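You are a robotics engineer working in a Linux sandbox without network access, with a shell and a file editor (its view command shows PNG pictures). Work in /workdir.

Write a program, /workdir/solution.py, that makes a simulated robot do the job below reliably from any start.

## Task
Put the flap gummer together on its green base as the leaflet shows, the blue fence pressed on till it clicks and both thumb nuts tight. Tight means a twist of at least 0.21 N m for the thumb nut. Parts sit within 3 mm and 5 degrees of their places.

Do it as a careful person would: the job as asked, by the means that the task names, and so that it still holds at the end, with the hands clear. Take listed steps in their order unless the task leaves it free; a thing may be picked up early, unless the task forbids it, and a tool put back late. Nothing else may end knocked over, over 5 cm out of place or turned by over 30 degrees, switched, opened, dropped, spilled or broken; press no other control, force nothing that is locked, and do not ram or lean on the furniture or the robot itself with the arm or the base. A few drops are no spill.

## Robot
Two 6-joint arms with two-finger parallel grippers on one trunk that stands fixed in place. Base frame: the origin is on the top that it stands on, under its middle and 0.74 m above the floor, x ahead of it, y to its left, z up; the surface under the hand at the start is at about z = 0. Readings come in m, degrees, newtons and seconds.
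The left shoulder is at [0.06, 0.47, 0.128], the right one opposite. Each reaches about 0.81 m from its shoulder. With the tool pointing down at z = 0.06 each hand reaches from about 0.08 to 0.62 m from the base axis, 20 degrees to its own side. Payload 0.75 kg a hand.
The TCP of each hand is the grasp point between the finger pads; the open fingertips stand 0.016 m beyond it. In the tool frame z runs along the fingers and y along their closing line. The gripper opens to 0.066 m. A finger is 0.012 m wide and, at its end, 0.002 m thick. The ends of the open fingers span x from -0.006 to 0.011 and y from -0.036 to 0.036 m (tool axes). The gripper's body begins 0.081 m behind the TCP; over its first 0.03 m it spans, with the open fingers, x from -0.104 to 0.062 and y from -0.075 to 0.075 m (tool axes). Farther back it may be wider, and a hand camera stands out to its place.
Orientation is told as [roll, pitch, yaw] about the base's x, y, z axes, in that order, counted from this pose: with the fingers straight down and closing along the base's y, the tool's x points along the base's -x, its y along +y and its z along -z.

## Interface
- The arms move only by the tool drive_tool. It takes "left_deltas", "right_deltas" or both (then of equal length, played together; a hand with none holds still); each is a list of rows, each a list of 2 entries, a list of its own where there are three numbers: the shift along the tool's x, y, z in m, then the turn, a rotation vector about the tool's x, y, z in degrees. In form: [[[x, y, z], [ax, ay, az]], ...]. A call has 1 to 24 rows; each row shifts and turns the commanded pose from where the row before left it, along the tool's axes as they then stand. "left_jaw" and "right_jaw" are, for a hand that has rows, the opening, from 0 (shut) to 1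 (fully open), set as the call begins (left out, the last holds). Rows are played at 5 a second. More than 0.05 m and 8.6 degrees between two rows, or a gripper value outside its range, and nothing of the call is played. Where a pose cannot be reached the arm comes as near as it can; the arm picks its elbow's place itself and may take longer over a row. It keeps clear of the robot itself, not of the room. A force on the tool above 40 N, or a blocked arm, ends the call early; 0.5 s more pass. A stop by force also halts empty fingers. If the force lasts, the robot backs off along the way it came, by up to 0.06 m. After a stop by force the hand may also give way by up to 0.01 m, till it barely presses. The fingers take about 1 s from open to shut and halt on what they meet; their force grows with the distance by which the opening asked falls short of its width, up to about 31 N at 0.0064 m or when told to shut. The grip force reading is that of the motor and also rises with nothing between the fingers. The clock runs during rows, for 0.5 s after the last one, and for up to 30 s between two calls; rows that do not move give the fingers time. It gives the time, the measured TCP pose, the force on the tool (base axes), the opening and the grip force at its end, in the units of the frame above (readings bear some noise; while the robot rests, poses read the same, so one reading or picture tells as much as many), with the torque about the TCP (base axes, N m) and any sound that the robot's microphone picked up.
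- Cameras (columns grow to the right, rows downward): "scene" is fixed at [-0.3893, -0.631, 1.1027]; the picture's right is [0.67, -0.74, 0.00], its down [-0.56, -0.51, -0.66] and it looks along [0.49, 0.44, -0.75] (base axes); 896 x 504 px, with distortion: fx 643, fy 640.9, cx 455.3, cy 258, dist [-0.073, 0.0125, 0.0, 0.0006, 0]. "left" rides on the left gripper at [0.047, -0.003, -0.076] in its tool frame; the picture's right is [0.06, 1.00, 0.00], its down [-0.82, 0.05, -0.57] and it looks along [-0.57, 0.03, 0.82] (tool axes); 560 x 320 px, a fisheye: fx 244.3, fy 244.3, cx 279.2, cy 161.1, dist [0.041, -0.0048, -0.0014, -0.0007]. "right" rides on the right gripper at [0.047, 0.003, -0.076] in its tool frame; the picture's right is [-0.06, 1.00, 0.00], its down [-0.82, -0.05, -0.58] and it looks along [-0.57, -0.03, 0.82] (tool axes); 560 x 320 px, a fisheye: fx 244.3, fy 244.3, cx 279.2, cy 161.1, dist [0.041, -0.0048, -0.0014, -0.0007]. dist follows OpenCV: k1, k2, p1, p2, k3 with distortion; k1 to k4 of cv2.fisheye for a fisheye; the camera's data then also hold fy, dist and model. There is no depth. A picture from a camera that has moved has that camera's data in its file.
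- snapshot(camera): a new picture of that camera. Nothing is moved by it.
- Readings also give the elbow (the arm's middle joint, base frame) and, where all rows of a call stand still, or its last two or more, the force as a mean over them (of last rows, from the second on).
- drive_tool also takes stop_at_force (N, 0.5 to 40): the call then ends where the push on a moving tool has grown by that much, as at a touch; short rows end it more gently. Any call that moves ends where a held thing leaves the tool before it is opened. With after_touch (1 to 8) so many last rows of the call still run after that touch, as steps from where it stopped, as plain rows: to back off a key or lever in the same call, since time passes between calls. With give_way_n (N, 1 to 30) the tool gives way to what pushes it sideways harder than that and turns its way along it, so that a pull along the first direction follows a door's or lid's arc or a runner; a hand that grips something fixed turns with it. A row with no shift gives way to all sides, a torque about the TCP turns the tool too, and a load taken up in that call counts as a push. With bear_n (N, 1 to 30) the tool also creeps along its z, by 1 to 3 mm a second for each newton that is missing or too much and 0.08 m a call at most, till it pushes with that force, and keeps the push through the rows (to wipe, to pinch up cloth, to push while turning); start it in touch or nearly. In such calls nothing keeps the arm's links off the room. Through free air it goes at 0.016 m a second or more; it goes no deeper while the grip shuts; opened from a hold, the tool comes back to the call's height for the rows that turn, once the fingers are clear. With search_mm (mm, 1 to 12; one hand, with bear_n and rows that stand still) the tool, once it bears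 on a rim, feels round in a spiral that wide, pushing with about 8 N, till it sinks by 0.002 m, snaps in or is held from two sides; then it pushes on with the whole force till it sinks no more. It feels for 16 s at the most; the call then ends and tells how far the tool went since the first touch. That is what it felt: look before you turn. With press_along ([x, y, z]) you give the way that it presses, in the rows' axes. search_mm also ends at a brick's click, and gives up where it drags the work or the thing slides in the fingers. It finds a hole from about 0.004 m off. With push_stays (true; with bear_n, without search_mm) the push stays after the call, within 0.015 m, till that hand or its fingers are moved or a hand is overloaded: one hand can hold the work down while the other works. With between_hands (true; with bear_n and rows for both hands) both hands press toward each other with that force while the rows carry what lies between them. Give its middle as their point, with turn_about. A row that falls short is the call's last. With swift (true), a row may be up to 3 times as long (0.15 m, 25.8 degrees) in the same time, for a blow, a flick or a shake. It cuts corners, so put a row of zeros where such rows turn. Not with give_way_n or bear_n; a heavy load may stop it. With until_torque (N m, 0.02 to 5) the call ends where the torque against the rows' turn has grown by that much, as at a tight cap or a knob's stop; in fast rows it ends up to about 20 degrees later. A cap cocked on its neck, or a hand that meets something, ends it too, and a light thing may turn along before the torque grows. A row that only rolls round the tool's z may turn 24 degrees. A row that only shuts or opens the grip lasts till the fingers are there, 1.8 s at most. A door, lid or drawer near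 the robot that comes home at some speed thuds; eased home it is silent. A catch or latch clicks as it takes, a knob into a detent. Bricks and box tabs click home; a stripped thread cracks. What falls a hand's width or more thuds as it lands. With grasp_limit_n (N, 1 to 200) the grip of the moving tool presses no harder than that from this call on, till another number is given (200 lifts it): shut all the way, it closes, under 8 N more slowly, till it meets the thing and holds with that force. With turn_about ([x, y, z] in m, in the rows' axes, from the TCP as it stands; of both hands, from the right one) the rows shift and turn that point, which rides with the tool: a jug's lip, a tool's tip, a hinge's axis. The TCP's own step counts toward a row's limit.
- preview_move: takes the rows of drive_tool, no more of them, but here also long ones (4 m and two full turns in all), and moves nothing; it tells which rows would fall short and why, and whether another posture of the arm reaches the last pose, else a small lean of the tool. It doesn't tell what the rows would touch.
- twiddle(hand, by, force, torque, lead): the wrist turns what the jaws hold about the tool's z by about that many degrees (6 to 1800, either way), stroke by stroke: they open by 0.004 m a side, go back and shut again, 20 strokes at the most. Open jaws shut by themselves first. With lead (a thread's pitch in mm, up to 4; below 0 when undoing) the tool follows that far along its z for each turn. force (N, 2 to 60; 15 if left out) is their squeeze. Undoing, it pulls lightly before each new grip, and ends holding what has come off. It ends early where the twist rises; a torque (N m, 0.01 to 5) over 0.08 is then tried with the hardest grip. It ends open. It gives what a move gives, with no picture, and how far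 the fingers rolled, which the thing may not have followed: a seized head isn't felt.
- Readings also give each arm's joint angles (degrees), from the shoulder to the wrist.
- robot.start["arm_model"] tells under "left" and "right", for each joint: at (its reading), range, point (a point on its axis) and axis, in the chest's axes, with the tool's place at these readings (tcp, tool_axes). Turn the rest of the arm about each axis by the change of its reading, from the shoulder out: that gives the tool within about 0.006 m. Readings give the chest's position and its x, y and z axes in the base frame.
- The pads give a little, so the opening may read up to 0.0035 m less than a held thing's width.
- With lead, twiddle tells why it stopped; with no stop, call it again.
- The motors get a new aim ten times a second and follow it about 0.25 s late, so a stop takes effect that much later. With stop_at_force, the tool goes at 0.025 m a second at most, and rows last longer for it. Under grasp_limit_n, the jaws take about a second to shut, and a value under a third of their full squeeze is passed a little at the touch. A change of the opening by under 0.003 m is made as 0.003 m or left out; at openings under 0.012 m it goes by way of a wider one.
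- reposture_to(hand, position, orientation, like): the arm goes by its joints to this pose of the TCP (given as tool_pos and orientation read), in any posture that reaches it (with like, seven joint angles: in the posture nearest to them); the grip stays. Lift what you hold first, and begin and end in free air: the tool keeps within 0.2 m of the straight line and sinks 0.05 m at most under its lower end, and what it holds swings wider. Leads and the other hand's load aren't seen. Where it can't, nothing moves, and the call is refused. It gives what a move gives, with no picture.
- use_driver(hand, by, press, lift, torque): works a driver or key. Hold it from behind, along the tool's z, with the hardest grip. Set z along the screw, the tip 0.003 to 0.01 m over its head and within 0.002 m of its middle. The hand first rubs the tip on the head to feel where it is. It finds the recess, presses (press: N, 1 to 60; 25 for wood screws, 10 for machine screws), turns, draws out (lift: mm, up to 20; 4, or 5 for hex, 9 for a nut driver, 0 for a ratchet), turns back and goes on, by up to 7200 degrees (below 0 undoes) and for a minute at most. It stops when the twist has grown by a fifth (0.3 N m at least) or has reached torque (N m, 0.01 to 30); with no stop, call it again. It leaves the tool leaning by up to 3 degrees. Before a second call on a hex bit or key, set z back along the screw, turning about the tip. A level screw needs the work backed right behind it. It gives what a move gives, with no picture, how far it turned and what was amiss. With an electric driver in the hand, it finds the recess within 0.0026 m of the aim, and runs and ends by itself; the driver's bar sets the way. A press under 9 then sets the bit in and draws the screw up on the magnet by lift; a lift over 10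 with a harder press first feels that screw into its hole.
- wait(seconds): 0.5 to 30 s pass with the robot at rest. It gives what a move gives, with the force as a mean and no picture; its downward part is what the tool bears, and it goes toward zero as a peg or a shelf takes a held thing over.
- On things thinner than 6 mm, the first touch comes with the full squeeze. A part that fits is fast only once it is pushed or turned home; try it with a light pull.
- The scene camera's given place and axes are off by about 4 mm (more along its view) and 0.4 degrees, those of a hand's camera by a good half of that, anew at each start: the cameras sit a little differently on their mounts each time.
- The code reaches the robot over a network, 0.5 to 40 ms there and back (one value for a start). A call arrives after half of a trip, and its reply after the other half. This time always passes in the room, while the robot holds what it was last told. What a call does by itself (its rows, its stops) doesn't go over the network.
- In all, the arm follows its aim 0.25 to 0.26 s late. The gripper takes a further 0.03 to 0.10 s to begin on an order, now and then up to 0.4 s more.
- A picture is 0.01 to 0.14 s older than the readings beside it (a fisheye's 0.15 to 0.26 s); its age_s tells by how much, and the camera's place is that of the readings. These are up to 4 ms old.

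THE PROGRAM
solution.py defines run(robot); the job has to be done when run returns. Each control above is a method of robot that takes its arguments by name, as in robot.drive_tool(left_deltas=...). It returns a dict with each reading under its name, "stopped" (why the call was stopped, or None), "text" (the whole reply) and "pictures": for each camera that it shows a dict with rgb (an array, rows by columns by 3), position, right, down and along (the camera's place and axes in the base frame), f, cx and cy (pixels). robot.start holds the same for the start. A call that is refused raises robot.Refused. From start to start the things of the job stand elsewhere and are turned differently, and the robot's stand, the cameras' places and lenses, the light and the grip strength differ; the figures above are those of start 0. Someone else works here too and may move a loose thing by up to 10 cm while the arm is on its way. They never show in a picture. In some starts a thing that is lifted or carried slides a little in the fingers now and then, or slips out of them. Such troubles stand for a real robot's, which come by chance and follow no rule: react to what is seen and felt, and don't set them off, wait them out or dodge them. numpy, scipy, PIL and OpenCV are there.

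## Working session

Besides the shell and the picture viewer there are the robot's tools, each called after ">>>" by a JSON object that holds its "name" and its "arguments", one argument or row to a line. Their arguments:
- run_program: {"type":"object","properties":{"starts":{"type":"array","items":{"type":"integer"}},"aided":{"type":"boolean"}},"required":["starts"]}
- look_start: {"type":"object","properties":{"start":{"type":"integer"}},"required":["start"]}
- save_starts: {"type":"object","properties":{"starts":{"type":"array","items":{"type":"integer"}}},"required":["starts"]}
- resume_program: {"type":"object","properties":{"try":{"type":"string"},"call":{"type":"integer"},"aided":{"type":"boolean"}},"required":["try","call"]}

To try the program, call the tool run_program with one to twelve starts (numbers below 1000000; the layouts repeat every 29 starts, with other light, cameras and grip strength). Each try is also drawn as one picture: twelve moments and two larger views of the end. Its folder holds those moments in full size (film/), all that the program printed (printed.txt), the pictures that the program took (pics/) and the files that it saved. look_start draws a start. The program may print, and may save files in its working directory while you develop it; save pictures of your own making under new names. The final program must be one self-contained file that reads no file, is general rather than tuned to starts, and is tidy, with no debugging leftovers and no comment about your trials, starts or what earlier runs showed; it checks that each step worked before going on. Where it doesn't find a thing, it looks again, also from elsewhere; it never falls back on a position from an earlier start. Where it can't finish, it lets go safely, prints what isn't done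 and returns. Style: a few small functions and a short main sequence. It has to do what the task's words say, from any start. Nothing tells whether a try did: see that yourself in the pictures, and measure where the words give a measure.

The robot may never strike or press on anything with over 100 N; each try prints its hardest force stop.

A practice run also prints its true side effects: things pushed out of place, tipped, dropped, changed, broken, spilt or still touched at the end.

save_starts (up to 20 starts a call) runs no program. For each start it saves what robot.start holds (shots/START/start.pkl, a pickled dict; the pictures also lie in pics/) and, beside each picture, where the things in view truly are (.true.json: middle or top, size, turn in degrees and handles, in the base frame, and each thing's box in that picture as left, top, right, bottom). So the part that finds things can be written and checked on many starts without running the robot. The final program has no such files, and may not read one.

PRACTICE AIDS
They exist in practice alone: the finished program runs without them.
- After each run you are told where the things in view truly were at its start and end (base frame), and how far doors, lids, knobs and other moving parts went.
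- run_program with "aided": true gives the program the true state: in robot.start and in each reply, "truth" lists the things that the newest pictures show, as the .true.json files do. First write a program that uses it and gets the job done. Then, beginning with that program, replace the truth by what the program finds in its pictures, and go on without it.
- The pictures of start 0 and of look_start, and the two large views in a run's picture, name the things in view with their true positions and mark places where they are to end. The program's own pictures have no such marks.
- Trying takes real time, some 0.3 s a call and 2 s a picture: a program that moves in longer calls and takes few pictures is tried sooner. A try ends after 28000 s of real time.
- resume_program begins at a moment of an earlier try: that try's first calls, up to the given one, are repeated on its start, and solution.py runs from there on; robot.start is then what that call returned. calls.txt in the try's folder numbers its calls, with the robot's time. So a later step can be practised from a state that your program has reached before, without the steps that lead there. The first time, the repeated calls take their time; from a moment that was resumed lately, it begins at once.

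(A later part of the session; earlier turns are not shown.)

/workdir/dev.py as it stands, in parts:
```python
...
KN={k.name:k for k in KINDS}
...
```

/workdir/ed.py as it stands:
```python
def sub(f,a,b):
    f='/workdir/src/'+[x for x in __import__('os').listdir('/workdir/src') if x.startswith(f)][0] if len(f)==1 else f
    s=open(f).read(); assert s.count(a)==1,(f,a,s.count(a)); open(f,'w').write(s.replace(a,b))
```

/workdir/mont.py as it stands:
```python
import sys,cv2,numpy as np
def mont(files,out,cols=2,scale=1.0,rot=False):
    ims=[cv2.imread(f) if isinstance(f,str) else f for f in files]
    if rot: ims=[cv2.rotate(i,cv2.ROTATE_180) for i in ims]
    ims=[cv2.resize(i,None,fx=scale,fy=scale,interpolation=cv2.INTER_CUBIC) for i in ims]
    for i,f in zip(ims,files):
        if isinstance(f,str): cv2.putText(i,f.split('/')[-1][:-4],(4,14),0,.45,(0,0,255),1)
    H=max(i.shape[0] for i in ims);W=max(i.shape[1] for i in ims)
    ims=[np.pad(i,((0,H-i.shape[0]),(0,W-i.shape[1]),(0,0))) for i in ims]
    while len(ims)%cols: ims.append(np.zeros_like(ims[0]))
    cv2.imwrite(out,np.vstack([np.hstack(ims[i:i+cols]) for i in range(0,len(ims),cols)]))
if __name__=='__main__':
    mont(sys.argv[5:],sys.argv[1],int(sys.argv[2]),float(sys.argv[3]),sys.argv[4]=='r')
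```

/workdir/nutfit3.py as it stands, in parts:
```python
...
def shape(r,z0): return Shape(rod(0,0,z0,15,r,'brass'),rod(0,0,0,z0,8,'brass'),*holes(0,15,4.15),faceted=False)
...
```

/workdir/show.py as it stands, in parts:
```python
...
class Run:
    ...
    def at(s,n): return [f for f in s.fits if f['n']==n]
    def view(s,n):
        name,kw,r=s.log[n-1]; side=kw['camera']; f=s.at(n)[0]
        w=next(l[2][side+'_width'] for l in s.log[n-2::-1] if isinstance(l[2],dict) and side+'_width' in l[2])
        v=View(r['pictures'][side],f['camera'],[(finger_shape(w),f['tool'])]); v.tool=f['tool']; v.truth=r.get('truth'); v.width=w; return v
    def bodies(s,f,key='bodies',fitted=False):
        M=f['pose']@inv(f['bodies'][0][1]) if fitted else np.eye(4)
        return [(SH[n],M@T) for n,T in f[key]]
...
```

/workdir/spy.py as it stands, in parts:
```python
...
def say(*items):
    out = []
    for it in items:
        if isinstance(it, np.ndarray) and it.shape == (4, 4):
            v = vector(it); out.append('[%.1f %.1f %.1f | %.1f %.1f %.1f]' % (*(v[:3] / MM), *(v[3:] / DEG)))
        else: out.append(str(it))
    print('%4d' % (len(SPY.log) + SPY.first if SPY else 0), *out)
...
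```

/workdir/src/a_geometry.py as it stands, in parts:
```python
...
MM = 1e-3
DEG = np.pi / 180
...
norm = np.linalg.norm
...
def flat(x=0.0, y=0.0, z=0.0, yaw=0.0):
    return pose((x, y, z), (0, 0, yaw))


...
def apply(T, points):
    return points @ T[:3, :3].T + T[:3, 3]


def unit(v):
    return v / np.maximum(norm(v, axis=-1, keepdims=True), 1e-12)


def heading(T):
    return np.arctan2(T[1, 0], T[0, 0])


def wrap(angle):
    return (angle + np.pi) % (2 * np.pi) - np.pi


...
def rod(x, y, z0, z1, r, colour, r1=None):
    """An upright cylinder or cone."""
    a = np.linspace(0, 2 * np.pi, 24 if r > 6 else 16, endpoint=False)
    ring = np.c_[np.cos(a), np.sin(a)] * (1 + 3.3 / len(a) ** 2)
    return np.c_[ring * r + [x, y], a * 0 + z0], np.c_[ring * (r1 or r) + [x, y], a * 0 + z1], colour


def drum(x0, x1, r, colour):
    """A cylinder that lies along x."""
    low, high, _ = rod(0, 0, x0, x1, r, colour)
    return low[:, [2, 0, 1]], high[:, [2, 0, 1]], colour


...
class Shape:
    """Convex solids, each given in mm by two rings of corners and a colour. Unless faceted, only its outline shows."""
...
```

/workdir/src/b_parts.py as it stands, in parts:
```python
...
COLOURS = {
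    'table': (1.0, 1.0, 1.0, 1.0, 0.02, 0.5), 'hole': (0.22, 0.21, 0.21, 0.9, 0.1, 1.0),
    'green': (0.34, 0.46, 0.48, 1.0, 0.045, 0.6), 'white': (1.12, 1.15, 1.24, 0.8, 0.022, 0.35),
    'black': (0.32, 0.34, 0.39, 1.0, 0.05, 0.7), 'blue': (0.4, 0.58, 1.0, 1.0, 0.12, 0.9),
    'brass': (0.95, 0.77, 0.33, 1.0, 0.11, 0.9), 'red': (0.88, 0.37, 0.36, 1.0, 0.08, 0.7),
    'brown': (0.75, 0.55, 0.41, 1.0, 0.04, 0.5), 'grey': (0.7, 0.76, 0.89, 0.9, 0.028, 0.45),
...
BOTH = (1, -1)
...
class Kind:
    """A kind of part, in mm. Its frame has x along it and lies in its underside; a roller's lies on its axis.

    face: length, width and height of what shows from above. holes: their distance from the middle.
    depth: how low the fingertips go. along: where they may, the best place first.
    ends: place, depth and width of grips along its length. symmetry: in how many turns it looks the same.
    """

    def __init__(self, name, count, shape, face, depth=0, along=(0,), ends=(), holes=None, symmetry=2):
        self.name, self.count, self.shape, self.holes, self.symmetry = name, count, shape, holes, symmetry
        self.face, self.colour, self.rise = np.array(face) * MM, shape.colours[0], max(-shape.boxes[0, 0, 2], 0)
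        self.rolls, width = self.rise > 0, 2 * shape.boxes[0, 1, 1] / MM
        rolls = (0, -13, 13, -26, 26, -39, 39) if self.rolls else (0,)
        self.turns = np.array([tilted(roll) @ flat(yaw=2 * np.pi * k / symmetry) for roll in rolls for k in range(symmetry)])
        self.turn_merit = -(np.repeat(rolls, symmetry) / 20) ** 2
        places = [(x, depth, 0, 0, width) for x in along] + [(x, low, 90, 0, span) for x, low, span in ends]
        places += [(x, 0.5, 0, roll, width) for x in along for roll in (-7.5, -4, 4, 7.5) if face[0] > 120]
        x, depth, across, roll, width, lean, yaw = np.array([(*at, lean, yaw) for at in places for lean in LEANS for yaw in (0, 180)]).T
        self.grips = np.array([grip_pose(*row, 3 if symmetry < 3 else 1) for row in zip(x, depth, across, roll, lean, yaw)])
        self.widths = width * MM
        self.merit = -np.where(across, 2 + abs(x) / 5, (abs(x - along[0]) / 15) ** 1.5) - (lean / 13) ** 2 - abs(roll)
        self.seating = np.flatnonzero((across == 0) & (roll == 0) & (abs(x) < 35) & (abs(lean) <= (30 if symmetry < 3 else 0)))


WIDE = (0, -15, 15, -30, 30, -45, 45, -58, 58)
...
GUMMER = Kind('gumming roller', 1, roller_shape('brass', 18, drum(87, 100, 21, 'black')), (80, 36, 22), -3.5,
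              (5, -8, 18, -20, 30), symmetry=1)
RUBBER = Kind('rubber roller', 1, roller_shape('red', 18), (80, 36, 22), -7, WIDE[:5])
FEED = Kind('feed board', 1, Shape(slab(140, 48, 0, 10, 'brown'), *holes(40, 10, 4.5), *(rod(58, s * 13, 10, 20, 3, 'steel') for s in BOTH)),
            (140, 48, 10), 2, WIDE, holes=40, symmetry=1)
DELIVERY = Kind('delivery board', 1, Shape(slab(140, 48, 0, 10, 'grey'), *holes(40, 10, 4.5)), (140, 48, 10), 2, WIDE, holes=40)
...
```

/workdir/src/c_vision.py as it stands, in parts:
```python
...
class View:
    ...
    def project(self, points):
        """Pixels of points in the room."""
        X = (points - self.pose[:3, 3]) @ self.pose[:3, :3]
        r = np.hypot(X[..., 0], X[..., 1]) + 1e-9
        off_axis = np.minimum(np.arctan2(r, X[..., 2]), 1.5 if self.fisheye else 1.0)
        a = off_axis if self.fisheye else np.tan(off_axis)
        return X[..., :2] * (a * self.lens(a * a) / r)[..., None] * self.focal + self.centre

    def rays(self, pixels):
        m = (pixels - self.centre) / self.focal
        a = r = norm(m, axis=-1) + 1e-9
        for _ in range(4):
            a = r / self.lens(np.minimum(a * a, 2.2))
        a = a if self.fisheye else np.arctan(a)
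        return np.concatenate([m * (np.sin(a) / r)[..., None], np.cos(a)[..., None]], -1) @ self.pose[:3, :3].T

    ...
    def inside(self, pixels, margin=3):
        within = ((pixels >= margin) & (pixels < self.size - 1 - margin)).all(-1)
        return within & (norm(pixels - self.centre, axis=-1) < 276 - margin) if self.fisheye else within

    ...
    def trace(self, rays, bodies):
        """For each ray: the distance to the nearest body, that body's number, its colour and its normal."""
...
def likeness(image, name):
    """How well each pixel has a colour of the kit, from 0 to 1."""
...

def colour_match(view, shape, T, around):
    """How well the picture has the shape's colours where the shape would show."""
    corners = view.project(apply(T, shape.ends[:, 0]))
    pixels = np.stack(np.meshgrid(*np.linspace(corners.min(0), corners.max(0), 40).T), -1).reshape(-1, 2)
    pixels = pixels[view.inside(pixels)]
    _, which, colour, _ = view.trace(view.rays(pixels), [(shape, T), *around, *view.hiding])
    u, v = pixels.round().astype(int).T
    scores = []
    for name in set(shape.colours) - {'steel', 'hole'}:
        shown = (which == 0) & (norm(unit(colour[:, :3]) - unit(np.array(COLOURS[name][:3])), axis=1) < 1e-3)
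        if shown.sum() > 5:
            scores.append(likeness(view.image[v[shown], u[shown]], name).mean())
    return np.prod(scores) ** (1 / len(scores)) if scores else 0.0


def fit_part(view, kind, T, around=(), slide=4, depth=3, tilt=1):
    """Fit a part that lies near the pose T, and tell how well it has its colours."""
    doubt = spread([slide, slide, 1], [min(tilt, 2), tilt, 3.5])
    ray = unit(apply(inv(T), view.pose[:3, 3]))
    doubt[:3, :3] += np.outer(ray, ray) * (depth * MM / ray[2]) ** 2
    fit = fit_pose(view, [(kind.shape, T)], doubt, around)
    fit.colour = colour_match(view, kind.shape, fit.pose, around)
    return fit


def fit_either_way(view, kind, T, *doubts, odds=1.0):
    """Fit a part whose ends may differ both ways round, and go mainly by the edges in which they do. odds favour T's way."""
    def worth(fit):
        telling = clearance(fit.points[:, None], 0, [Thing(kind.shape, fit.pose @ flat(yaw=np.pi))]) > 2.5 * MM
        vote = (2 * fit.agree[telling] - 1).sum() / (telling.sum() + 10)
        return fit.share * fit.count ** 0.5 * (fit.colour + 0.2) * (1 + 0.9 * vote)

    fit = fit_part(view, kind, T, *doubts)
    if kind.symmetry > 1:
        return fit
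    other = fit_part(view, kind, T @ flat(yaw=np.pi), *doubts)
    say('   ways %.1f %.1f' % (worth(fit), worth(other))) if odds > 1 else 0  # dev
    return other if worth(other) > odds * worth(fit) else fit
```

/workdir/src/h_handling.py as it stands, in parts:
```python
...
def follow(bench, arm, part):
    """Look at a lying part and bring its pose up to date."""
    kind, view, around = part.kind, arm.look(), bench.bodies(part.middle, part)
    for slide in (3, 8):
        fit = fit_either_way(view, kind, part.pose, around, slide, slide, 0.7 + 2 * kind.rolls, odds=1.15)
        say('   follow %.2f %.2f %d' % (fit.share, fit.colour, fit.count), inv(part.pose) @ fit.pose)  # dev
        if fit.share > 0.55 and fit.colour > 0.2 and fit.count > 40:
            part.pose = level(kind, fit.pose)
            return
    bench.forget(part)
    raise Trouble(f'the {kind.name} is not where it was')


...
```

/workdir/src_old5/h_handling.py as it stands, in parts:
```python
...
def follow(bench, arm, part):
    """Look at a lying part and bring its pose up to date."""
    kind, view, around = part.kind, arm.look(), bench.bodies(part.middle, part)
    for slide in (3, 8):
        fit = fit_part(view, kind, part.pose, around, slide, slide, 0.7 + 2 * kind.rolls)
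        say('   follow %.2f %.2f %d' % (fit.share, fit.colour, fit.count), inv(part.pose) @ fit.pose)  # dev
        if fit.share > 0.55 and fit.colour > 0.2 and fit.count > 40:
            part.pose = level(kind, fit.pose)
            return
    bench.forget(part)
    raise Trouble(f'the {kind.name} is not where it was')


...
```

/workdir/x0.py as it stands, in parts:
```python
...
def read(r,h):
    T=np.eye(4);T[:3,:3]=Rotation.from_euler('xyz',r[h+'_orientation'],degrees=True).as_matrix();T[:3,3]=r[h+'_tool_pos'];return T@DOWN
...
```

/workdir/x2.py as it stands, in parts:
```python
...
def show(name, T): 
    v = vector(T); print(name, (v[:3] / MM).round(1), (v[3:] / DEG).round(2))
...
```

```bash
cd /workdir && cat waytest.py && cat show.py && cat dev.py | head -120 && cat spy.py && cat build.sh && ls runs | tr '\n' ' '
```

```text
import dev
from show import *
out=[]
dev.G['say']=lambda *a: out.append(a[0][8:])
for run in sys.argv[1:]:
    R=Run(run); seen=set(); res={}
    for f in R.fits:
        name=f['bodies'][0][0]
        if name in('gumming roller','feed board') and 'follow' in f['who']+[''] and f['n'] not in seen:
            seen.add(f['n']); k=KN[name]; out.clear()
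            fit_either_way(R.view(f['n']),k,f['bodies'][0][1],R.bodies(f,'around'),3,3,0.7+2*k.rolls,odds=1.15)
            res.setdefault(name[:4],[]).append(out[0])
    print(run,res,flush=True)
from dev import *
SH={k.name:k.shape for k in (*KINDS,BASE)}
class Run:
    def __init__(s,run):
        d=f'/workdir/runs/{run}'; s.start,s.log=pickle.load(open(d+'/log.pkl','rb')); s.fits=pickle.load(open(d+'/fits.pkl','rb'))
    def at(s,n): return [f for f in s.fits if f['n']==n]
    def view(s,n):
        name,kw,r=s.log[n-1]; side=kw['camera']; f=s.at(n)[0]
        w=next(l[2][side+'_width'] for l in s.log[n-2::-1] if isinstance(l[2],dict) and side+'_width' in l[2])
        v=View(r['pictures'][side],f['camera'],[(finger_shape(w),f['tool'])]); v.tool=f['tool']; v.truth=r.get('truth'); v.width=w; return v
    def bodies(s,f,key='bodies',fitted=False):
        M=f['pose']@inv(f['bodies'][0][1]) if fitted else np.eye(4)
        return [(SH[n],M@T) for n,T in f[key]]
    def refit(s,f,v=None):
        return fit_pose(v or s.view(f['n']),s.bodies(f),f['doubt'],s.bodies(f,'around'),f['coarse'])
    def picture(s,n,k=2.5,refit=False):
        v=s.view(n); best={}
        for f in s.at(n):
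            if refit:
                g=s.refit(f,v); print(n,f['who'],f['bodies'][0][0],'%.2f %d -> %.2f %d'%(f['share'],f['count'],g.share,g.count),(vector(inv(f['pose'])@g.pose)*[1e3,1e3,1e3,57.3,57.3,57.3]).round(1)); f=dict(f,pose=g.pose,share=g.share)
            key=f['bodies'][0][0]
            if key not in best or f['share']>best[key]['share']+.1: best[key]=f
        im=cv2.resize((200*v.image[...,::-1].clip(0,1.35)**.7).astype(np.uint8),None,fx=k,fy=k,interpolation=cv2.INTER_CUBIC)
        for f,c in zip(best.values(),[(0,0,255),(255,255,0),(255,0,255)]*9):
            for p in (Edges(v,s.bodies(f,fitted=True),s.bodies(f,'around'),gap=2.5,most=3000).pixels+.5)*k-.5: cv2.circle(im,tuple((p*16).round().astype(int)),12,c,-1,cv2.LINE_AA,4)
        im=cv2.rotate(im,cv2.ROTATE_180); cv2.putText(im,str(n),(8,24),0,.8,(0,255,255),2); return im
if __name__=='__main__':
    a=sys.argv[1:]; refit='r' in a; crop='c' in a; a=[x for x in a if x not in 'rc']
    ims=[]
    for x in a:
        if '_' in x: R=Run(x); ck=pickle.load(open(f'/workdir/runs/{x}/check.pkl','rb')); first=0 if 0 in ck or not ck else min(c['call'] for c in ck.values()); continue
        im=R.picture(int(x)-first,3 if crop else 1.7,refit); ims.append(cv2.resize(im[250:850,480:1200],None,fx=.8,fy=.8) if crop else im)
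    mont(ims,'/workdir/v/a.png',3 if crop else 2)
"""development helpers"""
import sys,pickle,cv2,numpy as np,glob,json,time
sys.path.insert(0,'/workdir')
from mont import mont
np.set_printoptions(precision=3,suppress=True,linewidth=170)
G={'say':lambda *a:0,'brief':lambda *a:0,'checkpoint':lambda *a:0}
for f in sorted(glob.glob('/workdir/src/[a-y]_*.py')):
    exec(compile(open(f).read(),f,'exec'),G)
globals().update({k:v for k,v in G.items() if not k.startswith('__')})
def draw(v,items,k=3,crop=None,around=(),im=None,rot=True):
    im=cv2.resize((200*v.image[...,::-1].clip(0,1.35)**.7).astype(np.uint8),None,fx=k,fy=k,interpolation=cv2.INTER_CUBIC)
    uv=Edges(v,items,around,gap=2,most=3000).pixels if items else []
    for p in (np.array(uv)+.5)*k-.5: cv2.circle(im,tuple((p*16).round().astype(int)),12 if k>1.5 else 6,(0,0,255),-1,cv2.LINE_AA,4)
    if crop is not None and len(uv):
        lo=(np.maximum(uv.min(0)-crop,0)*k).astype(int); hi=((uv.max(0)+crop)*k).astype(int); im=im[lo[1]:hi[1],lo[0]:hi[0]]
    return cv2.rotate(im,cv2.ROTATE_180) if rot else im
def tool(r,h):
    T=np.eye(4);T[:3,:3]=Rotation.from_euler('xyz',r[h+'_orientation'],degrees=True).as_matrix();T[:3,3]=r[h+'_tool_pos'];return T@DOWN
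def campose(p):
    u,_,v=np.linalg.svd(np.array([p['right'],p['down'],p['along']]).T); T=np.eye(4); T[:3,:3]=u@v; T[:3,3]=p['position']; return T
SV=[0,1,6,12,18,19,20,24,25,13,15,22]
def survey(s): return [l for l in pickle.load(open(f'/workdir/runs/008_start{s}/log.pkl','rb')) if 'pic' in l]
def start(s): return pickle.load(open(f'/workdir/shots/{s%29}/start.pkl','rb'))
class Fake:
    def __init__(s,st): s.start=st
    def snapshot(s,camera): return {'pictures':{camera:s.pic}}
def replay(arm,l):
    arm.take(l['r']); arm.robot.pic=l['pic']; return arm.look()
KN={k.name:k for k in KINDS}
def true_pose(t):
    k=KN[t['name']]; yaw=t['yaw']*DEG+(np.pi/2 if t['size'][0]<t['size'][1] else 0)
    c=np.array(t['centre']); T=flat(*c,yaw)
    return T@pose(-(k.shape.low+k.shape.high)/2)
def truths(L):
    out={}
    for l in L:
        for t in l['truth'] or []: out[(t['name'],round(t['centre'][0],2),round(t['centre'][1],2))]=t
    return list(out.values())
def calibrated(s):
    base,off=pickle.load(open('/workdir/cal8.pkl','rb'))[s]; rb=Fake(start(s)); arms={h:Arm(rb,h) for h in('left','right')}
    for a,o in zip(arms.values(),off): a.offsets=o[:len(a.offsets)]
    return base,arms
def load(run):
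    d=f'/workdir/runs/{run}'; return pickle.load(open(d+'/log.pkl','rb'))
def shots(run,offsets=None):
    """list of (arm side, view, tool, width, call number, truth) for every snapshot of a run"""
    st,log=load(run); rb=Fake(st); arms={h:Arm(rb,h) for h in('left','right')}; out=[]
    if offsets is not None:
        for a,o in zip(arms.values(),offsets): a.offsets=o
    for n,(name,kw,r) in enumerate(log):
        if name=='snapshot' and kw['camera'] in arms:
            a=arms[kw['camera']]; rb.pic=r['pictures'][a.side]; v=a.look(); v.tool,v.side,v.width,v.n,v.truth=a.tool,a.side,a.width,n+1,r.get('truth'); out.append(v)
        elif isinstance(r,dict) and 'left_width' in r:
            for a in arms.values(): a.take(r)
    return out
def errors(parts,truth,shift=np.zeros(3)):
    out=[]; tr=[t for t in truth if t['name'] in KN]
    for p in parts:
        c=apply(p.pose,(p.shape.low+p.shape.high)/2)
        ts=[t for t in tr if t['name']==p.kind.name]
        if not ts: out.append(f'{p.kind.name}: no truth'); continue
        t=min(ts,key=lambda t:norm(c-t['centre'])); d=(c-t['centre'])/MM
        a=((heading(p.pose)-heading(true_pose(t)))/DEG+90)%180-90
        if norm(d[:2])>10 or abs(d[2])>6 or (abs(a)>4 and p.kind is not NUT): out.append(f'{p.kind.name}: {d.round()} {a:.0f}')
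    return out

# ---- development only: logs every call
import pickle as _pickle, time as _time, traceback as _tb, io as _io, zlib as _zlib, base64 as _b64
np.set_printoptions(suppress=True, linewidth=200)
SPY = None
STATE = None
CHECK = {}
def say(*items):
    out = []
    for it in items:
        if isinstance(it, np.ndarray) and it.shape == (4, 4):
            v = vector(it); out.append('[%.1f %.1f %.1f | %.1f %.1f %.1f]' % (*(v[:3] / MM), *(v[3:] / DEG)))
        else: out.append(str(it))
    print('%4d' % (len(SPY.log) + SPY.first if SPY else 0), *out)
def brief(r, side):
    extra = {k: v for k, v in r.items() if v is not None and not k.startswith(('chest', 'left', 'right')) and k not in ('text', 't', 'truth', 'pictures')}
    return 'F %s %s' % (r[side + '_contact_force'], extra or '')
STEPS = [*((fill, seat) for seat in LEAFLET), *((tighten, seat) for seat in LEAFLET if seat.kind is NUT)]
def checkpoint(bench, seat, work):
    if SPY is None: return
    r = bench.room
    CHECK[STEPS.index((work, seat))] = dict(call=len(SPY.log) + SPY.first, base=bench.base, lost={k.name: v for k, v in bench.lost.items()},
        parts=[(p.kind.name, p.pose, LEAFLET.index(p.seat) if p.seat else None) for p in bench.parts],
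        arms=[{k: getattr(a, k).copy() if hasattr(getattr(a, k), 'copy') else getattr(a, k) for k in ('offsets', 'sightings', 'command', 'adrift', 'learned', 'mount', 'read', 'width')} for a in bench.arms],
        bare=np.packbits(r.bare), known=np.packbits(r.known), corner=r.corner, sheets=[t.pose for t in r.things[len(r.robot) + 1:]])
def restore(robot, st, start):
    robot.start = dict(start, **{k: v for k, v in robot.start.items() if k not in ('pictures', 'arm_model')})
    now = robot.start; robot.start = start
    b = Bench(robot); robot.start = now; r = b.room
    b.base, b.headroom = st['base'], 0.035
    KN = {k.name: k for k in KINDS}
    for name, T, seat in st['parts']:
        b.parts.append(Part(KN[name], T)); b.parts[-1].seat = None if seat is None else LEAFLET[seat]
    for a, d in zip(b.arms, st['arms']):
        a.take(now); a.__dict__.update(d)
    n = r.bare.size
    r.bare = np.unpackbits(st['bare'])[:n].reshape(r.bare.shape) > 0; r.known = np.unpackbits(st['known'])[:n].reshape(r.bare.shape) > 0
    r.corner = st['corner']; r.erase([])
    walls = Shape(box(0, 1000, -3000, 1000, -1000, 2000, 'table'), box(-3000, 1000, 0, 1000, -1000, 2000, 'table'))
    r.things = [*r.robot, Thing(walls, flat(*r.corner)), *(Thing(Shape(box(0, 100, -212, 212, 0, 305, 'white')), T) for T in st['sheets'])]
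    return b
class Spy:
    def __init__(s, robot):
        s.robot, s.start, s.Refused, s.log, s.first = robot, robot.start, robot.Refused, [], 0
    def __getattr__(s, name):
        def call(**kw):
            try:
                r = getattr(s.robot, name)(**kw)
            except s.Refused as e:
                s.log.append((name, kw, 'refused: %s' % e)); print('REFUSED', name, e); raise
            s.log.append((name, kw, r))
            if r.get('stopped') or any('sound' in k or 'heard' in k for k in r): say('!!', name, brief(r, kw.get('hand') or ('left' if 'left_deltas' in kw else 'right')))
            return r
        return call
FITS = []
_fit_pose = fit_pose
def fit_pose(view, bodies, doubt, around=(), coarse=True):
    fit = _fit_pose(view, bodies, doubt, around, coarse)
    if SPY is not None and view.fisheye:
        import sys
        names = {id(k.shape): k.name for k in (*KINDS, BASE)}
        pack = lambda bs: [(names.get(id(s)), T) for s, T in bs]
        f = sys._getframe(1); who = [f.f_code.co_name, f.f_back.f_code.co_name]
        FITS.append(dict(n=getattr(view, 'n', 0), who=who, camera=view.pose, tool=view.hiding[0][1] if view.hiding else None, bodies=pack(bodies), around=pack(around), doubt=doubt, coarse=coarse, pose=fit.pose, share=fit.share, count=fit.count))
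    return fit
_look = Arm.look
def _look2(self):
    v = _look(self); v.n = len(SPY.log) if SPY else 0
    return v
Arm.look = _look2
_run = run
def run(robot):
    global SPY
    SPY = Spy(robot); start = robot.start
    try:
        if STATE:
            st, start, first, last = _pickle.loads(_zlib.decompress(_b64.b64decode(STATE))); SPY.first = st['call']
            resumed(restore(SPY, st, start), first, last)
        else:
            _run(SPY)
    except Exception:
        print(_tb.format_exc())
    finally:
        print(' ' * 1500 + 'cpu', round(_time.process_time()), 'calls', len(SPY.log))
        _pickle.dump((start, SPY.log), open('log.pkl', 'wb')); _pickle.dump(CHECK, open('check.pkl', 'wb')); _pickle.dump(FITS, open('fits.pkl', 'wb'))
def resumed(bench, first, last):
    for work, seat in STEPS[first:last]:
        insist(bench, work, seat)
    stand_back(bench)
#!/bin/sh
cd /workdir
if [ "$1" = final ]; then cat src/*.py | grep -v '# dev$' > solution.py; else cat src/*.py spy.py "$@" > solution.py; fi
python -c "import ast;ast.parse(open('/workdir/solution.py').read())"
002_start1 004_start2 005_start0 006_start27 007_start0 007_start27 008_start0 008_start1 008_start12 008_start13 008_start15 008_start18 008_start19 008_start20 008_start22 008_start24 008_start25 008_start6 009_start0 010_start1 010_start6 011_start0 012_start1 012_start6 013_start4 014_start4 015_start4 016_start0 016_start1 016_start12 016_start19 016_start22 016_start6 017_start1 017_start12 017_start22 017_start6 018_start22 019_start22 020_start11 020_start13 020_start14 020_start2 020_start5 020_start7 020_start8 020_start9 021_start0 022_start11 
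```

```bash
cd /workdir && cat > waytest2.py <<'EOF'
import dev
from show import *
def markpts(kind):
    if kind is GUMMER:
        a=np.linspace(0,2*np.pi,12,endpoint=False)
        return np.array([[x,r*np.cos(t),r*np.sin(t)] for x in (93.5,) for r in (9,15) for t in a])*MM,'black'
    return np.array([[58+dx,s*13+dy,z] for s in BOTH for z in (12,14,16,18) for dx,dy in ((0,0),(1,0),(-1,0),(0,1),(0,-1))])*MM,'steel'
def ev(view,kind,T,around):
    pts,name=markpts(kind)
    px=view.project(apply(T,pts)); px=px[view.inside(px)]
    if not len(px): return 0,0,0
    _,which,col,_=view.trace(view.rays(px),[(kind.shape,T),*around,*view.hiding])
    px=px[(which==0)&(col[:,3]==COLOURS[name][3])]
    if not len(px): return 0,0,0
    u,v=px.round().astype(int).T
    l=likeness(view.image[v,u],name)
    return l.mean(),len(l),np.median(view.image[v,u],axis=0)
if __name__=='__main__':
  for run in sys.argv[1:]:
    R=Run(run); seen=set()
    for f in R.fits:
        name=f['bodies'][0][0]
        if name in('gumming roller','feed board') and (f['n'],name) not in seen and 'fit_part' in f['who']:
            seen.add((f['n'],name)); k=KN[name]
            if not f['n']: continue
            fs=[g for g in R.at(f['n']) if g['bodies'][0][0]==name]
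            g=max(fs,key=lambda g:g['share']*g['count']**.5)
            if g['share']<0.55: continue
            v=R.view(f['n']); ar=R.bodies(g,'around'); T=g['pose']
            tr=[t for t in v.truth or [] if t['name']==name]
            if not tr: continue
            if norm(T[:2,3]-tr[0]['centre'][:2])>0.03: continue
            a=ev(v,k,T,ar); b=ev(v,k,T@flat(yaw=np.pi),ar)
            print(run,f['n'],name[:4],g['who'][1][:6],'sh %.2f'%g['share'],'dyaw %4.0f'%(wrap(heading(T)-tr[0]['yaw']*DEG)/DEG),'A %.2f %2d  B %.2f %2d'%(a[0],a[1],b[0],b[1]),np.round(a[2],2),np.round(b[2],2),flush=True)
EOF
timeout 550 python waytest2.py 020_start11 020_start5 017_start1 017_start22 2>&1 | cut -c1-150
```

```text
020_start11 42 gumm recogn sh 0.65 dyaw    0 A 0.89 24  B 0.10 24 [0.32 0.34 0.38] [0.95 0.96 0.96]
020_start11 59 gumm recogn sh 0.81 dyaw   -1 A 0.38 24  B 0.10 21 [0.27 0.22 0.2 ] [0.97 0.97 0.98]
020_start11 25 gumm recogn sh 0.78 dyaw   -2 A 0.57 24  B 0.10 23 [0.3  0.28 0.27] [0.96 0.97 0.97]
020_start11 44 feed recogn sh 0.88 dyaw -180 A 0.73 40  B 0.15 40 [0.63 0.57 0.57] [0.69 0.51 0.41]
020_start11 42 feed recogn sh 0.94 dyaw -180 A 0.45 40  B 0.14 40 [0.54 0.46 0.4 ] [0.78 0.56 0.43]
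020_start11 40 feed recogn sh 0.95 dyaw  180 A 0.84 40  B 0.12 40 [0.72 0.69 0.75] [0.77 0.55 0.43]
020_start11 168 gumm follow sh 0.77 dyaw   -0 A 0.33 23  B 0.00  0 [0.18 0.18 0.17] 0
020_start11 170 gumm follow sh 0.80 dyaw   -0 A 0.33 23  B 0.00  0 [0.18 0.18 0.18] 0
020_start11 172 gumm follow sh 0.79 dyaw   -0 A 0.26 22  B 0.00  0 [0.18 0.18 0.18] 0
020_start11 188 gumm follow sh 0.88 dyaw   -0 A 0.00  0  B 0.08 22 0 [1.02 1.02 1.02]
020_start11 190 gumm follow sh 0.82 dyaw   -0 A 0.00  0  B 0.08 21 0 [1.01 1.02 0.98]
020_start11 192 gumm follow sh 0.87 dyaw   -0 A 0.00  0  B 0.09 21 0 [0.98 0.97 0.96]
020_start11 215 gumm inspec sh 0.84 dyaw   -0 A 0.00  0  B 0.27 22 0 [0.77 0.77 0.78]
020_start11 218 feed follow sh 0.86 dyaw  179 A 0.58 40  B 0.00  0 [0.55 0.51 0.5 ] 0
020_start11 220 feed follow sh 0.82 dyaw  179 A 0.58 40  B 0.00  0 [0.56 0.49 0.48] 0
020_start11 222 feed follow sh 0.77 dyaw  179 A 0.46 40  B 0.00  0 [0.55 0.46 0.4 ] 0
020_start11 244 feed inspec sh 0.96 dyaw -180 A 0.50 40  B 0.00  0 [0.51 0.43 0.41] 0
020_start5 25 gumm recogn sh 0.87 dyaw   -0 A 0.01  5  B 0.00  0 [0.15 0.12 0.1 ] 0
020_start5 41 gumm recogn sh 0.79 dyaw   -0 A 0.48 12  B 0.16 23 [0.37 0.36 0.36] [0.73 0.72 0.7 ]
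020_start5 27 gumm recogn sh 0.81 dyaw    0 A 0.16 22  B 0.07 24 [0.16 0.13 0.12] [0.44 0.39 0.35]
020_start5 39 gumm recogn sh 0.65 dyaw   -0 A 0.89 24  B 0.05 21 [0.26 0.27 0.29] [0.9  0.82 0.77]
020_start5 56 feed recogn sh 0.98 dyaw  180 A 0.63 40  B 0.13 40 [0.65 0.58 0.58] [0.71 0.53 0.41]
020_start5 41 feed recogn sh 0.97 dyaw  180 A 0.70 40  B 0.14 40 [0.64 0.59 0.6 ] [0.76 0.56 0.45]
020_start5 58 feed recogn sh 0.95 dyaw  179 A 0.71 40  B 0.28 40 [0.71 0.66 0.68] [0.75 0.55 0.45]
020_start5 171 gumm follow sh 0.70 dyaw  180 A 0.11 20  B 0.00  0 [0.81 0.78 0.73] 0
020_start5 173 gumm follow sh 0.62 dyaw  180 A 0.11 16  B 0.00  0 [0.78 0.75 0.72] 0
020_start5 175 gumm follow sh 0.57 dyaw  179 A 0.10 22  B 0.00  0 [0.76 0.74 0.74] 0
020_start5 197 feed follow sh 0.84 dyaw  179 A 0.00  0  B 0.13 40 0 [0.67 0.49 0.39]
020_start5 199 feed follow sh 0.81 dyaw  179 A 0.00  0  B 0.14 40 0 [0.69 0.51 0.41]
020_start5 201 feed follow sh 0.83 dyaw  179 A 0.00  0  B 0.18 40 0 [0.71 0.53 0.44]
020_start5 221 feed inspec sh 0.76 dyaw  179 A 0.00  0  B 0.15 40 0 [0.76 0.56 0.45]
017_start1 59 gumm recogn sh 0.82 dyaw   -0 A 0.76 24  B 0.00  0 [0.34 0.35 0.4 ] 0
017_start1 28 gumm recogn sh 0.68 dyaw   -0 A 0.98 10  B 0.10 22 [0.28 0.3  0.35] [0.92 0.91 0.91]
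017_start1 59 feed recogn sh 0.92 dyaw  180 A 0.84 40  B 0.12 40 [0.73 0.71 0.74] [0.69 0.5  0.4 ]
017_start1 24 feed recogn sh 0.98 dyaw -180 A 0.93 40  B 0.13 40 [0.76 0.77 0.83] [0.71 0.53 0.42]
017_start1 51 feed recogn sh 0.95 dyaw -179 A 0.52 40  B 0.40 40 [0.76 0.62 0.55] [0.77 0.6  0.51]
017_start1 164 gumm follow sh 0.85 dyaw  179 A 0.00  0  B 0.01 16 0 [0.16 0.13 0.11]
017_start1 166 gumm follow sh 0.79 dyaw -180 A 0.00  0  B 0.02 16 0 [0.16 0.13 0.11]
017_start1 168 gumm follow sh 0.73 dyaw  180 A 0.00  0  B 0.02 14 0 [0.15 0.13 0.11]
017_start1 192 gumm insert sh 0.86 dyaw  179 A 0.00  0  B 0.44 23 0 [0.15 0.16 0.18]
017_start1 195 feed follow sh 1.00 dyaw -180 A 0.00  0  B 0.14 40 0 [0.64 0.48 0.38]
017_start1 197 feed follow sh 0.95 dyaw -180 A 0.00  0  B 0.15 40 0 [0.58 0.44 0.36]
017_start1 199 feed follow sh 0.94 dyaw -180 A 0.00  0  B 0.18 40 0 [0.55 0.42 0.35]
017_start1 217 feed insert sh 0.78 dyaw  180 A 0.00  0  B 0.18 40 0 [0.76 0.57 0.47]
017_start22 52 gumm recogn sh 0.74 dyaw    1 A 0.93 24  B 0.12 24 [0.33 0.37 0.41] [0.91 0.91 0.91]
017_start22 25 gumm recogn sh 0.90 dyaw    0 A 0.85 24  B 0.09  3 [0.31 0.33 0.38] [1.02 1.04 1.05]
017_start22 60 gumm recogn sh 0.88 dyaw  -12 A 0.00  0  B 0.21 20 0 [0.7  0.71 0.7 ]
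017_start22 57 feed recogn sh 0.96 dyaw -180 A 0.60 40  B 0.10 40 [0.65 0.58 0.57] [0.74 0.53 0.4 ]
017_start22 43 feed recogn sh 0.90 dyaw -179 A 0.98 40  B 0.24 40 [0.94 0.94 1.07] [0.89 0.66 0.57]
017_start22 52 feed recogn sh 0.99 dyaw -180 A 0.51 20  B 0.15 40 [0.55 0.49 0.46] [0.79 0.58 0.45]
017_start22 226 gumm follow sh 0.91 dyaw    1 A 0.30 23  B 0.00  0 [0.17 0.17 0.17] 0
017_start22 228 gumm follow sh 0.92 dyaw    1 A 0.19 22  B 0.00  0 [0.16 0.16 0.16] 0
017_start22 230 gumm follow sh 0.88 dyaw    1 A 0.19 21  B 0.00  0 [0.14 0.15 0.14] 0
017_start22 254 feed follow sh 0.91 dyaw -179 A 0.00  0  B 0.26 40 0 [0.82 0.63 0.53]
017_start22 256 feed follow sh 0.86 dyaw -179 A 0.00  0  B 0.23 40 0 [0.77 0.59 0.49]
017_start22 258 feed follow sh 0.87 dyaw -179 A 0.00  0  B 0.23 40 0 [0.75 0.57 0.48]
017_start22 269 feed recogn sh 1.00 dyaw -179 A 0.72 40  B 0.18 40 [0.56 0.51 0.53] [0.78 0.58 0.49]
017_start22 272 feed follow sh 0.85 dyaw -179 A 0.86 40  B 0.00  0 [0.81 0.78 0.86] 0
017_start22 274 feed follow sh 0.93 dyaw -179 A 0.66 40  B 0.00  0 [0.68 0.61 0.62] 0
017_start22 276 feed follow sh 0.93 dyaw -179 A 0.65 40  B 0.00  0 [0.68 0.6  0.62] 0
017_start22 290 feed follow sh 0.82 dyaw -180 A 0.54 40  B 0.00  0 [0.5  0.44 0.4 ] 0
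017_start22 292 feed follow sh 0.87 dyaw -180 A 0.55 40  B 0.00  0 [0.49 0.44 0.42] 0
017_start22 294 feed follow sh 0.85 dyaw -180 A 0.61 40  B 0.00  0 [0.53 0.48 0.48] 0
017_start22 313 feed insert sh 0.91 dyaw -179 A 0.58 40  B 0.00  0 [0.53 0.45 0.45] 0
```

```bash
cd /workdir && cp -r src src_old6 && cat ed.py && python - <<'EOF'
from ed import sub
sub('c', '''def colour_match(view, shape, T, around):
    """How well the picture has the shape's colours where the shape would show."""
    corners = view.project(apply(T, shape.ends[:, 0]))
    pixels = np.stack(np.meshgrid(*np.linspace(corners.min(0), corners.max(0), 40).T), -1).reshape(-1, 2)
    pixels = pixels[view.inside(pixels)]
    _, which, colour, _ = view.trace(view.rays(pixels), [(shape, T), *around, *view.hiding])
    u, v = pixels.round().astype(int).T
    scores = []
    for name in set(shape.colours) - {'steel', 'hole'}:
        shown = (which == 0) & (norm(unit(colour[:, :3]) - unit(np.array(COLOURS[name][:3])), axis=1) < 1e-3)
        if shown.sum() > 5:
            scores.append(likeness(view.image[v[shown], u[shown]], name).mean())
    return np.prod(scores) ** (1 / len(scores)) if scores else 0.0
''', '''def showing(view, pixels, shape, T, around, name):
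    """The picture at those of some pixels where a shape would show the colour of this name."""
    pixels = pixels[view.inside(pixels)]
    _, which, colour, _ = view.trace(view.rays(pixels), [(shape, T), *around, *view.hiding])
    shown = (which == 0) & (norm(unit(colour[:, :3]) - unit(np.array(COLOURS[name][:3])), axis=1) < 1e-3)
    u, v = pixels[shown].round().astype(int).T
    return view.image[v, u]


def colour_match(view, kind, T, around):
    """How well the picture has a part's colour where the part would show."""
    corners = view.project(apply(T, kind.shape.ends[:, 0]))
    pixels = np.stack(np.meshgrid(*np.linspace(corners.min(0), corners.max(0), 40).T), -1).reshape(-1, 2)
    like = likeness(showing(view, pixels, kind.shape, T, around, kind.colour), kind.colour)
    return like.sum() / max(len(like), 12)


def marked(view, kind, T, around):
    """How surely the black knob or the steel pins at one end of a part show where they should: from -1 to 1."""
    pixels = view.project(apply(T, kind.mark.ends[:, 0]))
    red, green, blue = showing(view, pixels, kind.shape, T, around, kind.mark.colours[0]).T
    there = green < np.minimum(0.48, 1.2 * red) if kind is GUMMER else blue > 0.73 * red
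    return (2 * there.sum() - len(there)) / (len(there) + 0.3 * len(pixels))
''')
sub('c', "fit.colour = colour_match(view, kind.shape, fit.pose, around)", "fit.colour = colour_match(view, kind, fit.pose, around)")
s=open('src/c_vision.py').read()
i=s.index('def fit_either_way')
s=s[:i]+'''def fit_either_way(view, kind, T, around, *doubts):
    """Fit a part, and turn it round if its ends differ and show the other way round."""
    fit = fit_part(view, kind, T, around, *doubts)
    if kind.mark and fit.share > 0.45:
        other = fit.pose @ flat(yaw=np.pi)
        fit.way = marked(view, kind, fit.pose, around) - marked(view, kind, other, around)
        say('   way %.2f' % fit.way) if doubts[0] != 4 else 0  # dev
        if fit.way < -0.25:
            fit, fit.way = fit_part(view, kind, other, around, *doubts), -fit.way
    return fit
'''
open('src/c_vision.py','w').write(s)
sub('b', '''    ends: place, depth and width of grips along its length. symmetry: in how many turns it looks the same.
    """

    def __init__(self, name, count, shape, face, depth=0, along=(0,), ends=(), holes=None, symmetry=2):
        self.name, self.count, self.shape, self.holes, self.symmetry = name, count, shape, holes, symmetry
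''', '''    ends: place, depth and width of grips along its length. symmetry: in how many turns it looks the same.
    mark: the core of what tells one end from the other.
    """

    def __init__(self, name, count, shape, face, depth=0, along=(0,), ends=(), holes=None, symmetry=2, mark=None):
        self.name, self.count, self.shape, self.holes, self.symmetry, self.mark = name, count, shape, holes, symmetry, mark
''')
sub('b', "(5, -8, 18, -20, 30), symmetry=1)", "(5, -8, 18, -20, 30), symmetry=1, mark=Shape(drum(92, 95, 13, 'black')))")
sub('b', "(140, 48, 10), 2, WIDE, holes=40, symmetry=1)", "(140, 48, 10), 2, WIDE, holes=40, symmetry=1, mark=Shape(*(rod(58, s * 13, 13, 17, 1, 'steel') for s in BOTH)))")
sub('h', "0.7 + 2 * kind.rolls, odds=1.15)", "0.7 + 2 * kind.rolls)")
EOF
cat > waytest2.py <<'EOF'
import dev
from show import *
if __name__=='__main__':
  for run in sys.argv[1:]:
    R=Run(run); seen=set(); out=[]
    for f in R.fits:
        name=f['bodies'][0][0]
        if name in('gumming roller','feed board') and (f['n'],name) not in seen and 'fit_part' in f['who']:
            seen.add((f['n'],name)); k=KN[name]
            if not f['n']: continue
            fs=[g for g in R.at(f['n']) if g['bodies'][0][0]==name]
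            g=max(fs,key=lambda g:g['share']*g['count']**.5)
            if g['share']<0.45: continue
            v=R.view(f['n']); ar=R.bodies(g,'around'); T=g['pose']
            tr=[t for t in v.truth or [] if t['name']==name]
            if not tr: continue
            if norm(T[:2,3]-tr[0]['centre'][:2])>0.03: continue
            d=wrap(heading(T)-tr[0]['yaw']*DEG+np.pi*(k is FEED))
            if abs(d)>2: T=T@flat(yaw=np.pi)
            a=marked(v,k,T,ar); b=marked(v,k,T@flat(yaw=np.pi),ar)
            out.append('%d%s%s %.1f/%.1f%s'%(f['n'],name[0],g['who'][1][:3],a,b,' <<<' if a-b<0.3 else ''))
    print(run,' | '.join(out),flush=True)
EOF
(timeout 550 python waytest2.py 020_start11 020_start5 017_start1 017_start22 017_start12 017_start6 016_start0 > /tmp/w1 2>&1 &  timeout 550 python waytest2.py 020_start2 020_start7 020_start8 020_start9 020_start13 020_start14 016_start19 > /tmp/w2 2>&1; wait); cat /tmp/w1 /tmp/w2
```

```text
def sub(f,a,b):
    f='/workdir/src/'+[x for x in __import__('os').listdir('/workdir/src') if x.startswith(f)][0] if len(f)==1 else f
    s=open(f).read(); assert s.count(a)==1,(f,a,s.count(a)); open(f,'w').write(s.replace(a,b))
020_start11 42grec 0.8/-0.8 | 59grec 0.8/-0.7 | 25grec 0.8/-0.7 | 44frec 0.4/-0.8 | 42frec -0.1/-0.8 | 40frec 0.7/-0.8 | 168gfol 0.7/0.0 | 170gfol 0.8/0.0 | 172gfol 0.7/0.0 | 188gfol 0.0/-0.7 | 190gfol 0.0/-0.7 | 192gfol 0.0/-0.7 | 215gins 0.0/-0.7 | 218ffol -0.1/0.0 <<< | 220ffol -0.0/0.0 <<< | 222ffol -0.3/0.0 <<< | 244fins 0.3/0.0 <<<
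020_start5 25grec 0.5/0.0 | 41grec 0.5/-0.7 | 27grec 0.5/0.4 <<< | 39grec 0.8/-0.4 | 56frec 0.3/-0.8 | 41frec 0.4/-0.8 | 58frec 0.3/-0.5 | 36frec -0.6/0.8 <<< | 171gfol 0.0/-0.7 | 173gfol 0.0/-0.7 | 175gfol 0.0/-0.5 | 195gins 0.0/-0.7 | 197ffol 0.0/-0.8 | 199ffol 0.0/-0.8 | 201ffol 0.0/-0.8 | 221fins 0.0/-0.8
017_start1 59grec 0.4/0.0 | 28grec 0.6/-0.7 | 59frec 0.7/-0.8 | 24frec 0.7/-0.8 | 51frec -0.3/-0.5 <<< | 164gfol 0.7/0.0 | 166gfol 0.7/0.0 | 168gfol 0.7/0.0 | 192gins 0.8/0.0 | 195ffol 0.0/-0.8 | 197ffol 0.0/-0.8 | 199ffol 0.0/-0.8 | 217fins 0.0/-0.8
017_start22 52grec 0.5/-0.8 | 25grec 0.8/-0.3 | 60grec 0.0/-0.7 | 57frec 0.0/-0.8 | 43frec 0.8/-0.8 | 52frec -0.2/-0.8 | 226gfol 0.8/0.0 | 228gfol 0.7/0.0 | 230gfol 0.7/0.0 | 254ffol 0.0/-0.8 | 256ffol 0.0/-0.8 | 258ffol 0.0/-0.8 | 269frec 0.5/-0.8 | 272ffol 0.5/0.0 | 274ffol 0.2/0.0 <<< | 276ffol 0.2/0.0 <<< | 290ffol 0.0/0.0 <<< | 292ffol 0.1/0.0 <<< | 294ffol 0.4/0.0 | 313fins 0.4/0.0
017_start12 41grec 0.7/-0.6 | 57grec 0.4/-0.8 | 25grec -0.7/0.0 <<< | 39frec 0.4/-0.8 | 41frec 0.4/-0.8 | 37frec 0.8/-0.8 | 199gfol 0.7/0.0 | 201gfol 0.7/0.0 | 203gfol 0.7/0.0 | 235frec 0.3/-0.8 | 237ffol 0.0/-0.8 | 239ffol 0.8/-0.8 | 241ffol 0.0/0.1 <<< | 244frec 0.8/-0.8 | 246frec 0.5/-0.8 | 248ffol 0.0/-0.8 | 250ffol 0.0/-0.7 | 254frec 0.8/-0.8 | 257ffol 0.0/-0.7 | 259ffol 0.0/-0.8
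017_start6 52grec 0.7/-0.8 | 42grec 0.7/-0.8 | 62grec 0.8/-0.6 | 40grec 0.7/0.0 | 48frec 0.3/-0.8 | 28frec -0.1/-0.8 | 52frec 0.4/-0.7 | 159gfol 0.7/0.0 | 161gfol 0.8/0.0 | 163gfol 0.8/0.0 | 185ffol 0.0/-0.8 | 187ffol 0.0/-0.8 | 189ffol 0.0/-0.8 | 206fins 0.0/-0.8
016_start0 31grec 0.7/-0.8 | 57grec 0.4/0.5 <<< | 55grec 0.0/-0.8 | 41frec 0.3/-0.8 | 55frec -0.1/-0.8 | 43frec 0.1/-0.8 | 359grec 0.6/-0.8 | 361gfol 0.3/0.0 | 363gfol 0.3/0.0 <<< | 365gfol 0.5/0.0 | 454gfol 0.7/0.0 | 456gfol 0.7/0.0 | 458gfol 0.6/0.0 | 559gfol 0.7/0.0 | 561gfol 0.7/0.0 | 563gfol 0.7/0.0 | 660gfol 0.7/0.0 | 662gfol 0.7/0.0 | 664gfol 0.7/0.0 | 786gfol 0.7/0.0 | 788gfol 0.6/0.0 | 790gfol 0.7/0.0
020_start2 57grec 0.8/-0.5 | 31grec 0.8/0.0 | 31frec 0.2/-0.8 | 59frec 0.6/-0.8 | 46frec 0.8/-0.8
020_start7 48grec 0.7/0.0 | 26grec 0.5/-0.7 | 44grec 0.6/-0.6 | 46frec 0.1/-0.8 | 44frec 0.3/-0.8 | 48frec 0.3/-0.8 | 217gfol 0.7/0.0 | 219gfol 0.7/0.0 | 221gfol 0.7/0.0 | 240gins 0.7/0.0 | 242ffol 0.0/-0.8 | 244ffol 0.0/-0.8 | 246ffol 0.0/-0.8 | 265fins 0.0/-0.8
020_start8 60grec 0.0/-0.8 | 40grec 0.8/-0.8 | 48grec 0.7/0.0 | 58frec 0.4/-0.5 | 43frec 0.5/-0.8 | 48frec 0.4/-0.8
020_start9 30grec 0.8/-0.6 | 56grec 0.8/-0.8 | 60grec 0.7/-0.8 | 26frec 0.0/-0.8 | 54frec 0.5/-0.8 | 60frec 0.3/-0.8 | 28frec -0.6/0.8 <<< | 207gfol 0.7/0.0 | 209gfol 0.7/0.0 | 211gfol 0.7/0.0 | 233gins 0.7/0.0 | 236ffol 0.0/-0.8 | 238ffol 0.0/-0.8 | 240ffol 0.0/-0.8 | 259fins 0.0/-0.8
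020_start13 58grec 0.8/-0.8 | 31grec 0.8/-0.8 | 29grec 0.0/-0.8 | 53grec 0.8/-0.8 | 43frec 0.0/-0.8 | 25frec 0.6/-0.8 | 29frec 0.7/-0.1 | 160gfol 0.0/-0.8 | 162gfol 0.0/-0.8 | 164gfol 0.0/-0.7 | 183gins 0.0/-0.7 | 185ffol 0.0/-0.8 | 187ffol 0.0/-0.8 | 189ffol 0.0/-0.8 | 206fins 0.0/-0.8 | 208fins 0.0/-0.8
020_start14 28grec 0.8/0.0 | 44grec 0.8/0.2 | 40grec 0.0/-0.3 | 40frec 0.2/-0.8 | 44frec 0.5/-0.8 | 42frec 0.4/-0.8 | 205gfol 0.8/0.0 | 207gfol 0.8/0.0 | 209gfol 0.7/0.0 | 233gins 0.7/0.0 | 235ffol 0.0/-0.8 | 237ffol 0.0/-0.8 | 239ffol 0.0/-0.8 | 257fins 0.0/-0.8
016_start19 29grec 0.6/-0.8 | 44grec 0.7/-0.8 | 31frec 0.4/-0.8 | 27frec 0.6/-0.8 | 65frec 0.8/-0.6 | 63frec 0.8/-0.8 | 364gfol 0.7/0.0 | 366gfol 0.7/0.0 | 368gfol 0.7/0.0 | 501gfol 0.7/0.0 | 503gfol 0.7/0.0 | 505gfol 0.7/0.0 | 664gfol 0.7/0.0 | 666gfol 0.7/0.0 | 668gfol 0.7/0.0 | 797gfol 0.7/0.0 | 799gfol 0.7/0.0 | 801gfol 0.7/0.0 | 948gfol 0.7/0.0 | 950gfol 0.7/0.0 | 952gfol 0.7/0.0 | 1072gfol 0.7/0.0 | 1074gfol 0.7/0.0 | 1076gfol 0.7/0.0
```

```bash
cd /workdir && python - <<'EOF'
from ed import sub
sub('c', '''    there = green < np.minimum(0.48, 1.2 * red) if kind is GUMMER else blue > 0.73 * red
    return (2 * there.sum() - len(there)) / (len(there) + 0.3 * len(pixels))
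''', '''    there, needed = (green < np.minimum(0.48, 1.2 * red), 0.55) if kind is GUMMER else (blue > 0.73 * red, 0.22)
    return np.clip(5 * (there - needed).sum(), -len(there), len(there)) / (len(there) + 0.3 * len(pixels))
''')
sub('c', '''        fit.way = marked(view, kind, fit.pose, around) - marked(view, kind, other, around)
        say('   way %.2f' % fit.way) if doubts[0] != 4 else 0  # dev
        if fit.way < -0.25:
            fit, fit.way = fit_part(view, kind, other, around, *doubts), -fit.way
    return fit
''','''        if marked(view, kind, other, around) > marked(view, kind, fit.pose, around) + 0.3:
            say('   other way round') if doubts[0] != 4 else 0  # dev
            return fit_part(view, kind, other, around, *doubts)
    return fit
''')
EOF
(timeout 550 python waytest2.py 020_start11 020_start5 017_start1 017_start22 017_start12 017_start6 016_start0 > /tmp/w1 2>&1 &  timeout 550 python waytest2.py 020_start2 020_start7 020_start8 020_start9 020_start13 020_start14 016_start19 > /tmp/w2 2>&1; wait); cat /tmp/w1 /tmp/w2 | tr '|' '\n' | grep -E '<<<|start' | cut -c1-50; cat reg.py
```

```text
020_start11 42grec 0.8/-0.8 
020_start5 25grec 0.5/0.0 
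 27grec 0.8/0.7 <<< 
 36frec -0.6/0.8 <<< 
017_start1 59grec 0.8/0.0 
017_start22 52grec 0.8/-0.8 
017_start12 41grec 0.8/-0.6 
 25grec -0.8/0.0 <<< 
 241ffol 0.0/0.8 <<< 
017_start6 52grec 0.7/-0.8 
016_start0 31grec 0.8/-0.8 
 57grec 0.8/0.5 <<< 
020_start2 57grec 0.8/-0.8 
020_start7 48grec 0.8/0.0 
020_start8 60grec 0.0/-0.8 
020_start9 30grec 0.8/-0.8 
 28frec -0.6/0.8 <<< 
020_start13 58grec 0.8/-0.8 
 29frec 0.8/0.8 <<< 
020_start14 28grec 0.8/-0.1 
016_start19 29grec 0.8/-0.8 
from dev import *
ALL=pickle.load(open('alltruth.pkl','rb'))
def test(s):
    base,arms=calibrated(s); b=Bench(Fake(start(s))); b.base=base
    L=survey(s); views=[replay(arms[l['h']],l) for l in L]
    t0=time.time(); gather(b,views,KINDS,base[:3,3],.6)
    print(s,len(b.parts),'missing',[k.name for k in KINDS if missing(b,k)],errors(b.parts,truths(L)),'%.0fs'%(time.time()-t0),flush=True)
for s in (list(map(int,sys.argv[1:])) or SV): test(s)
```

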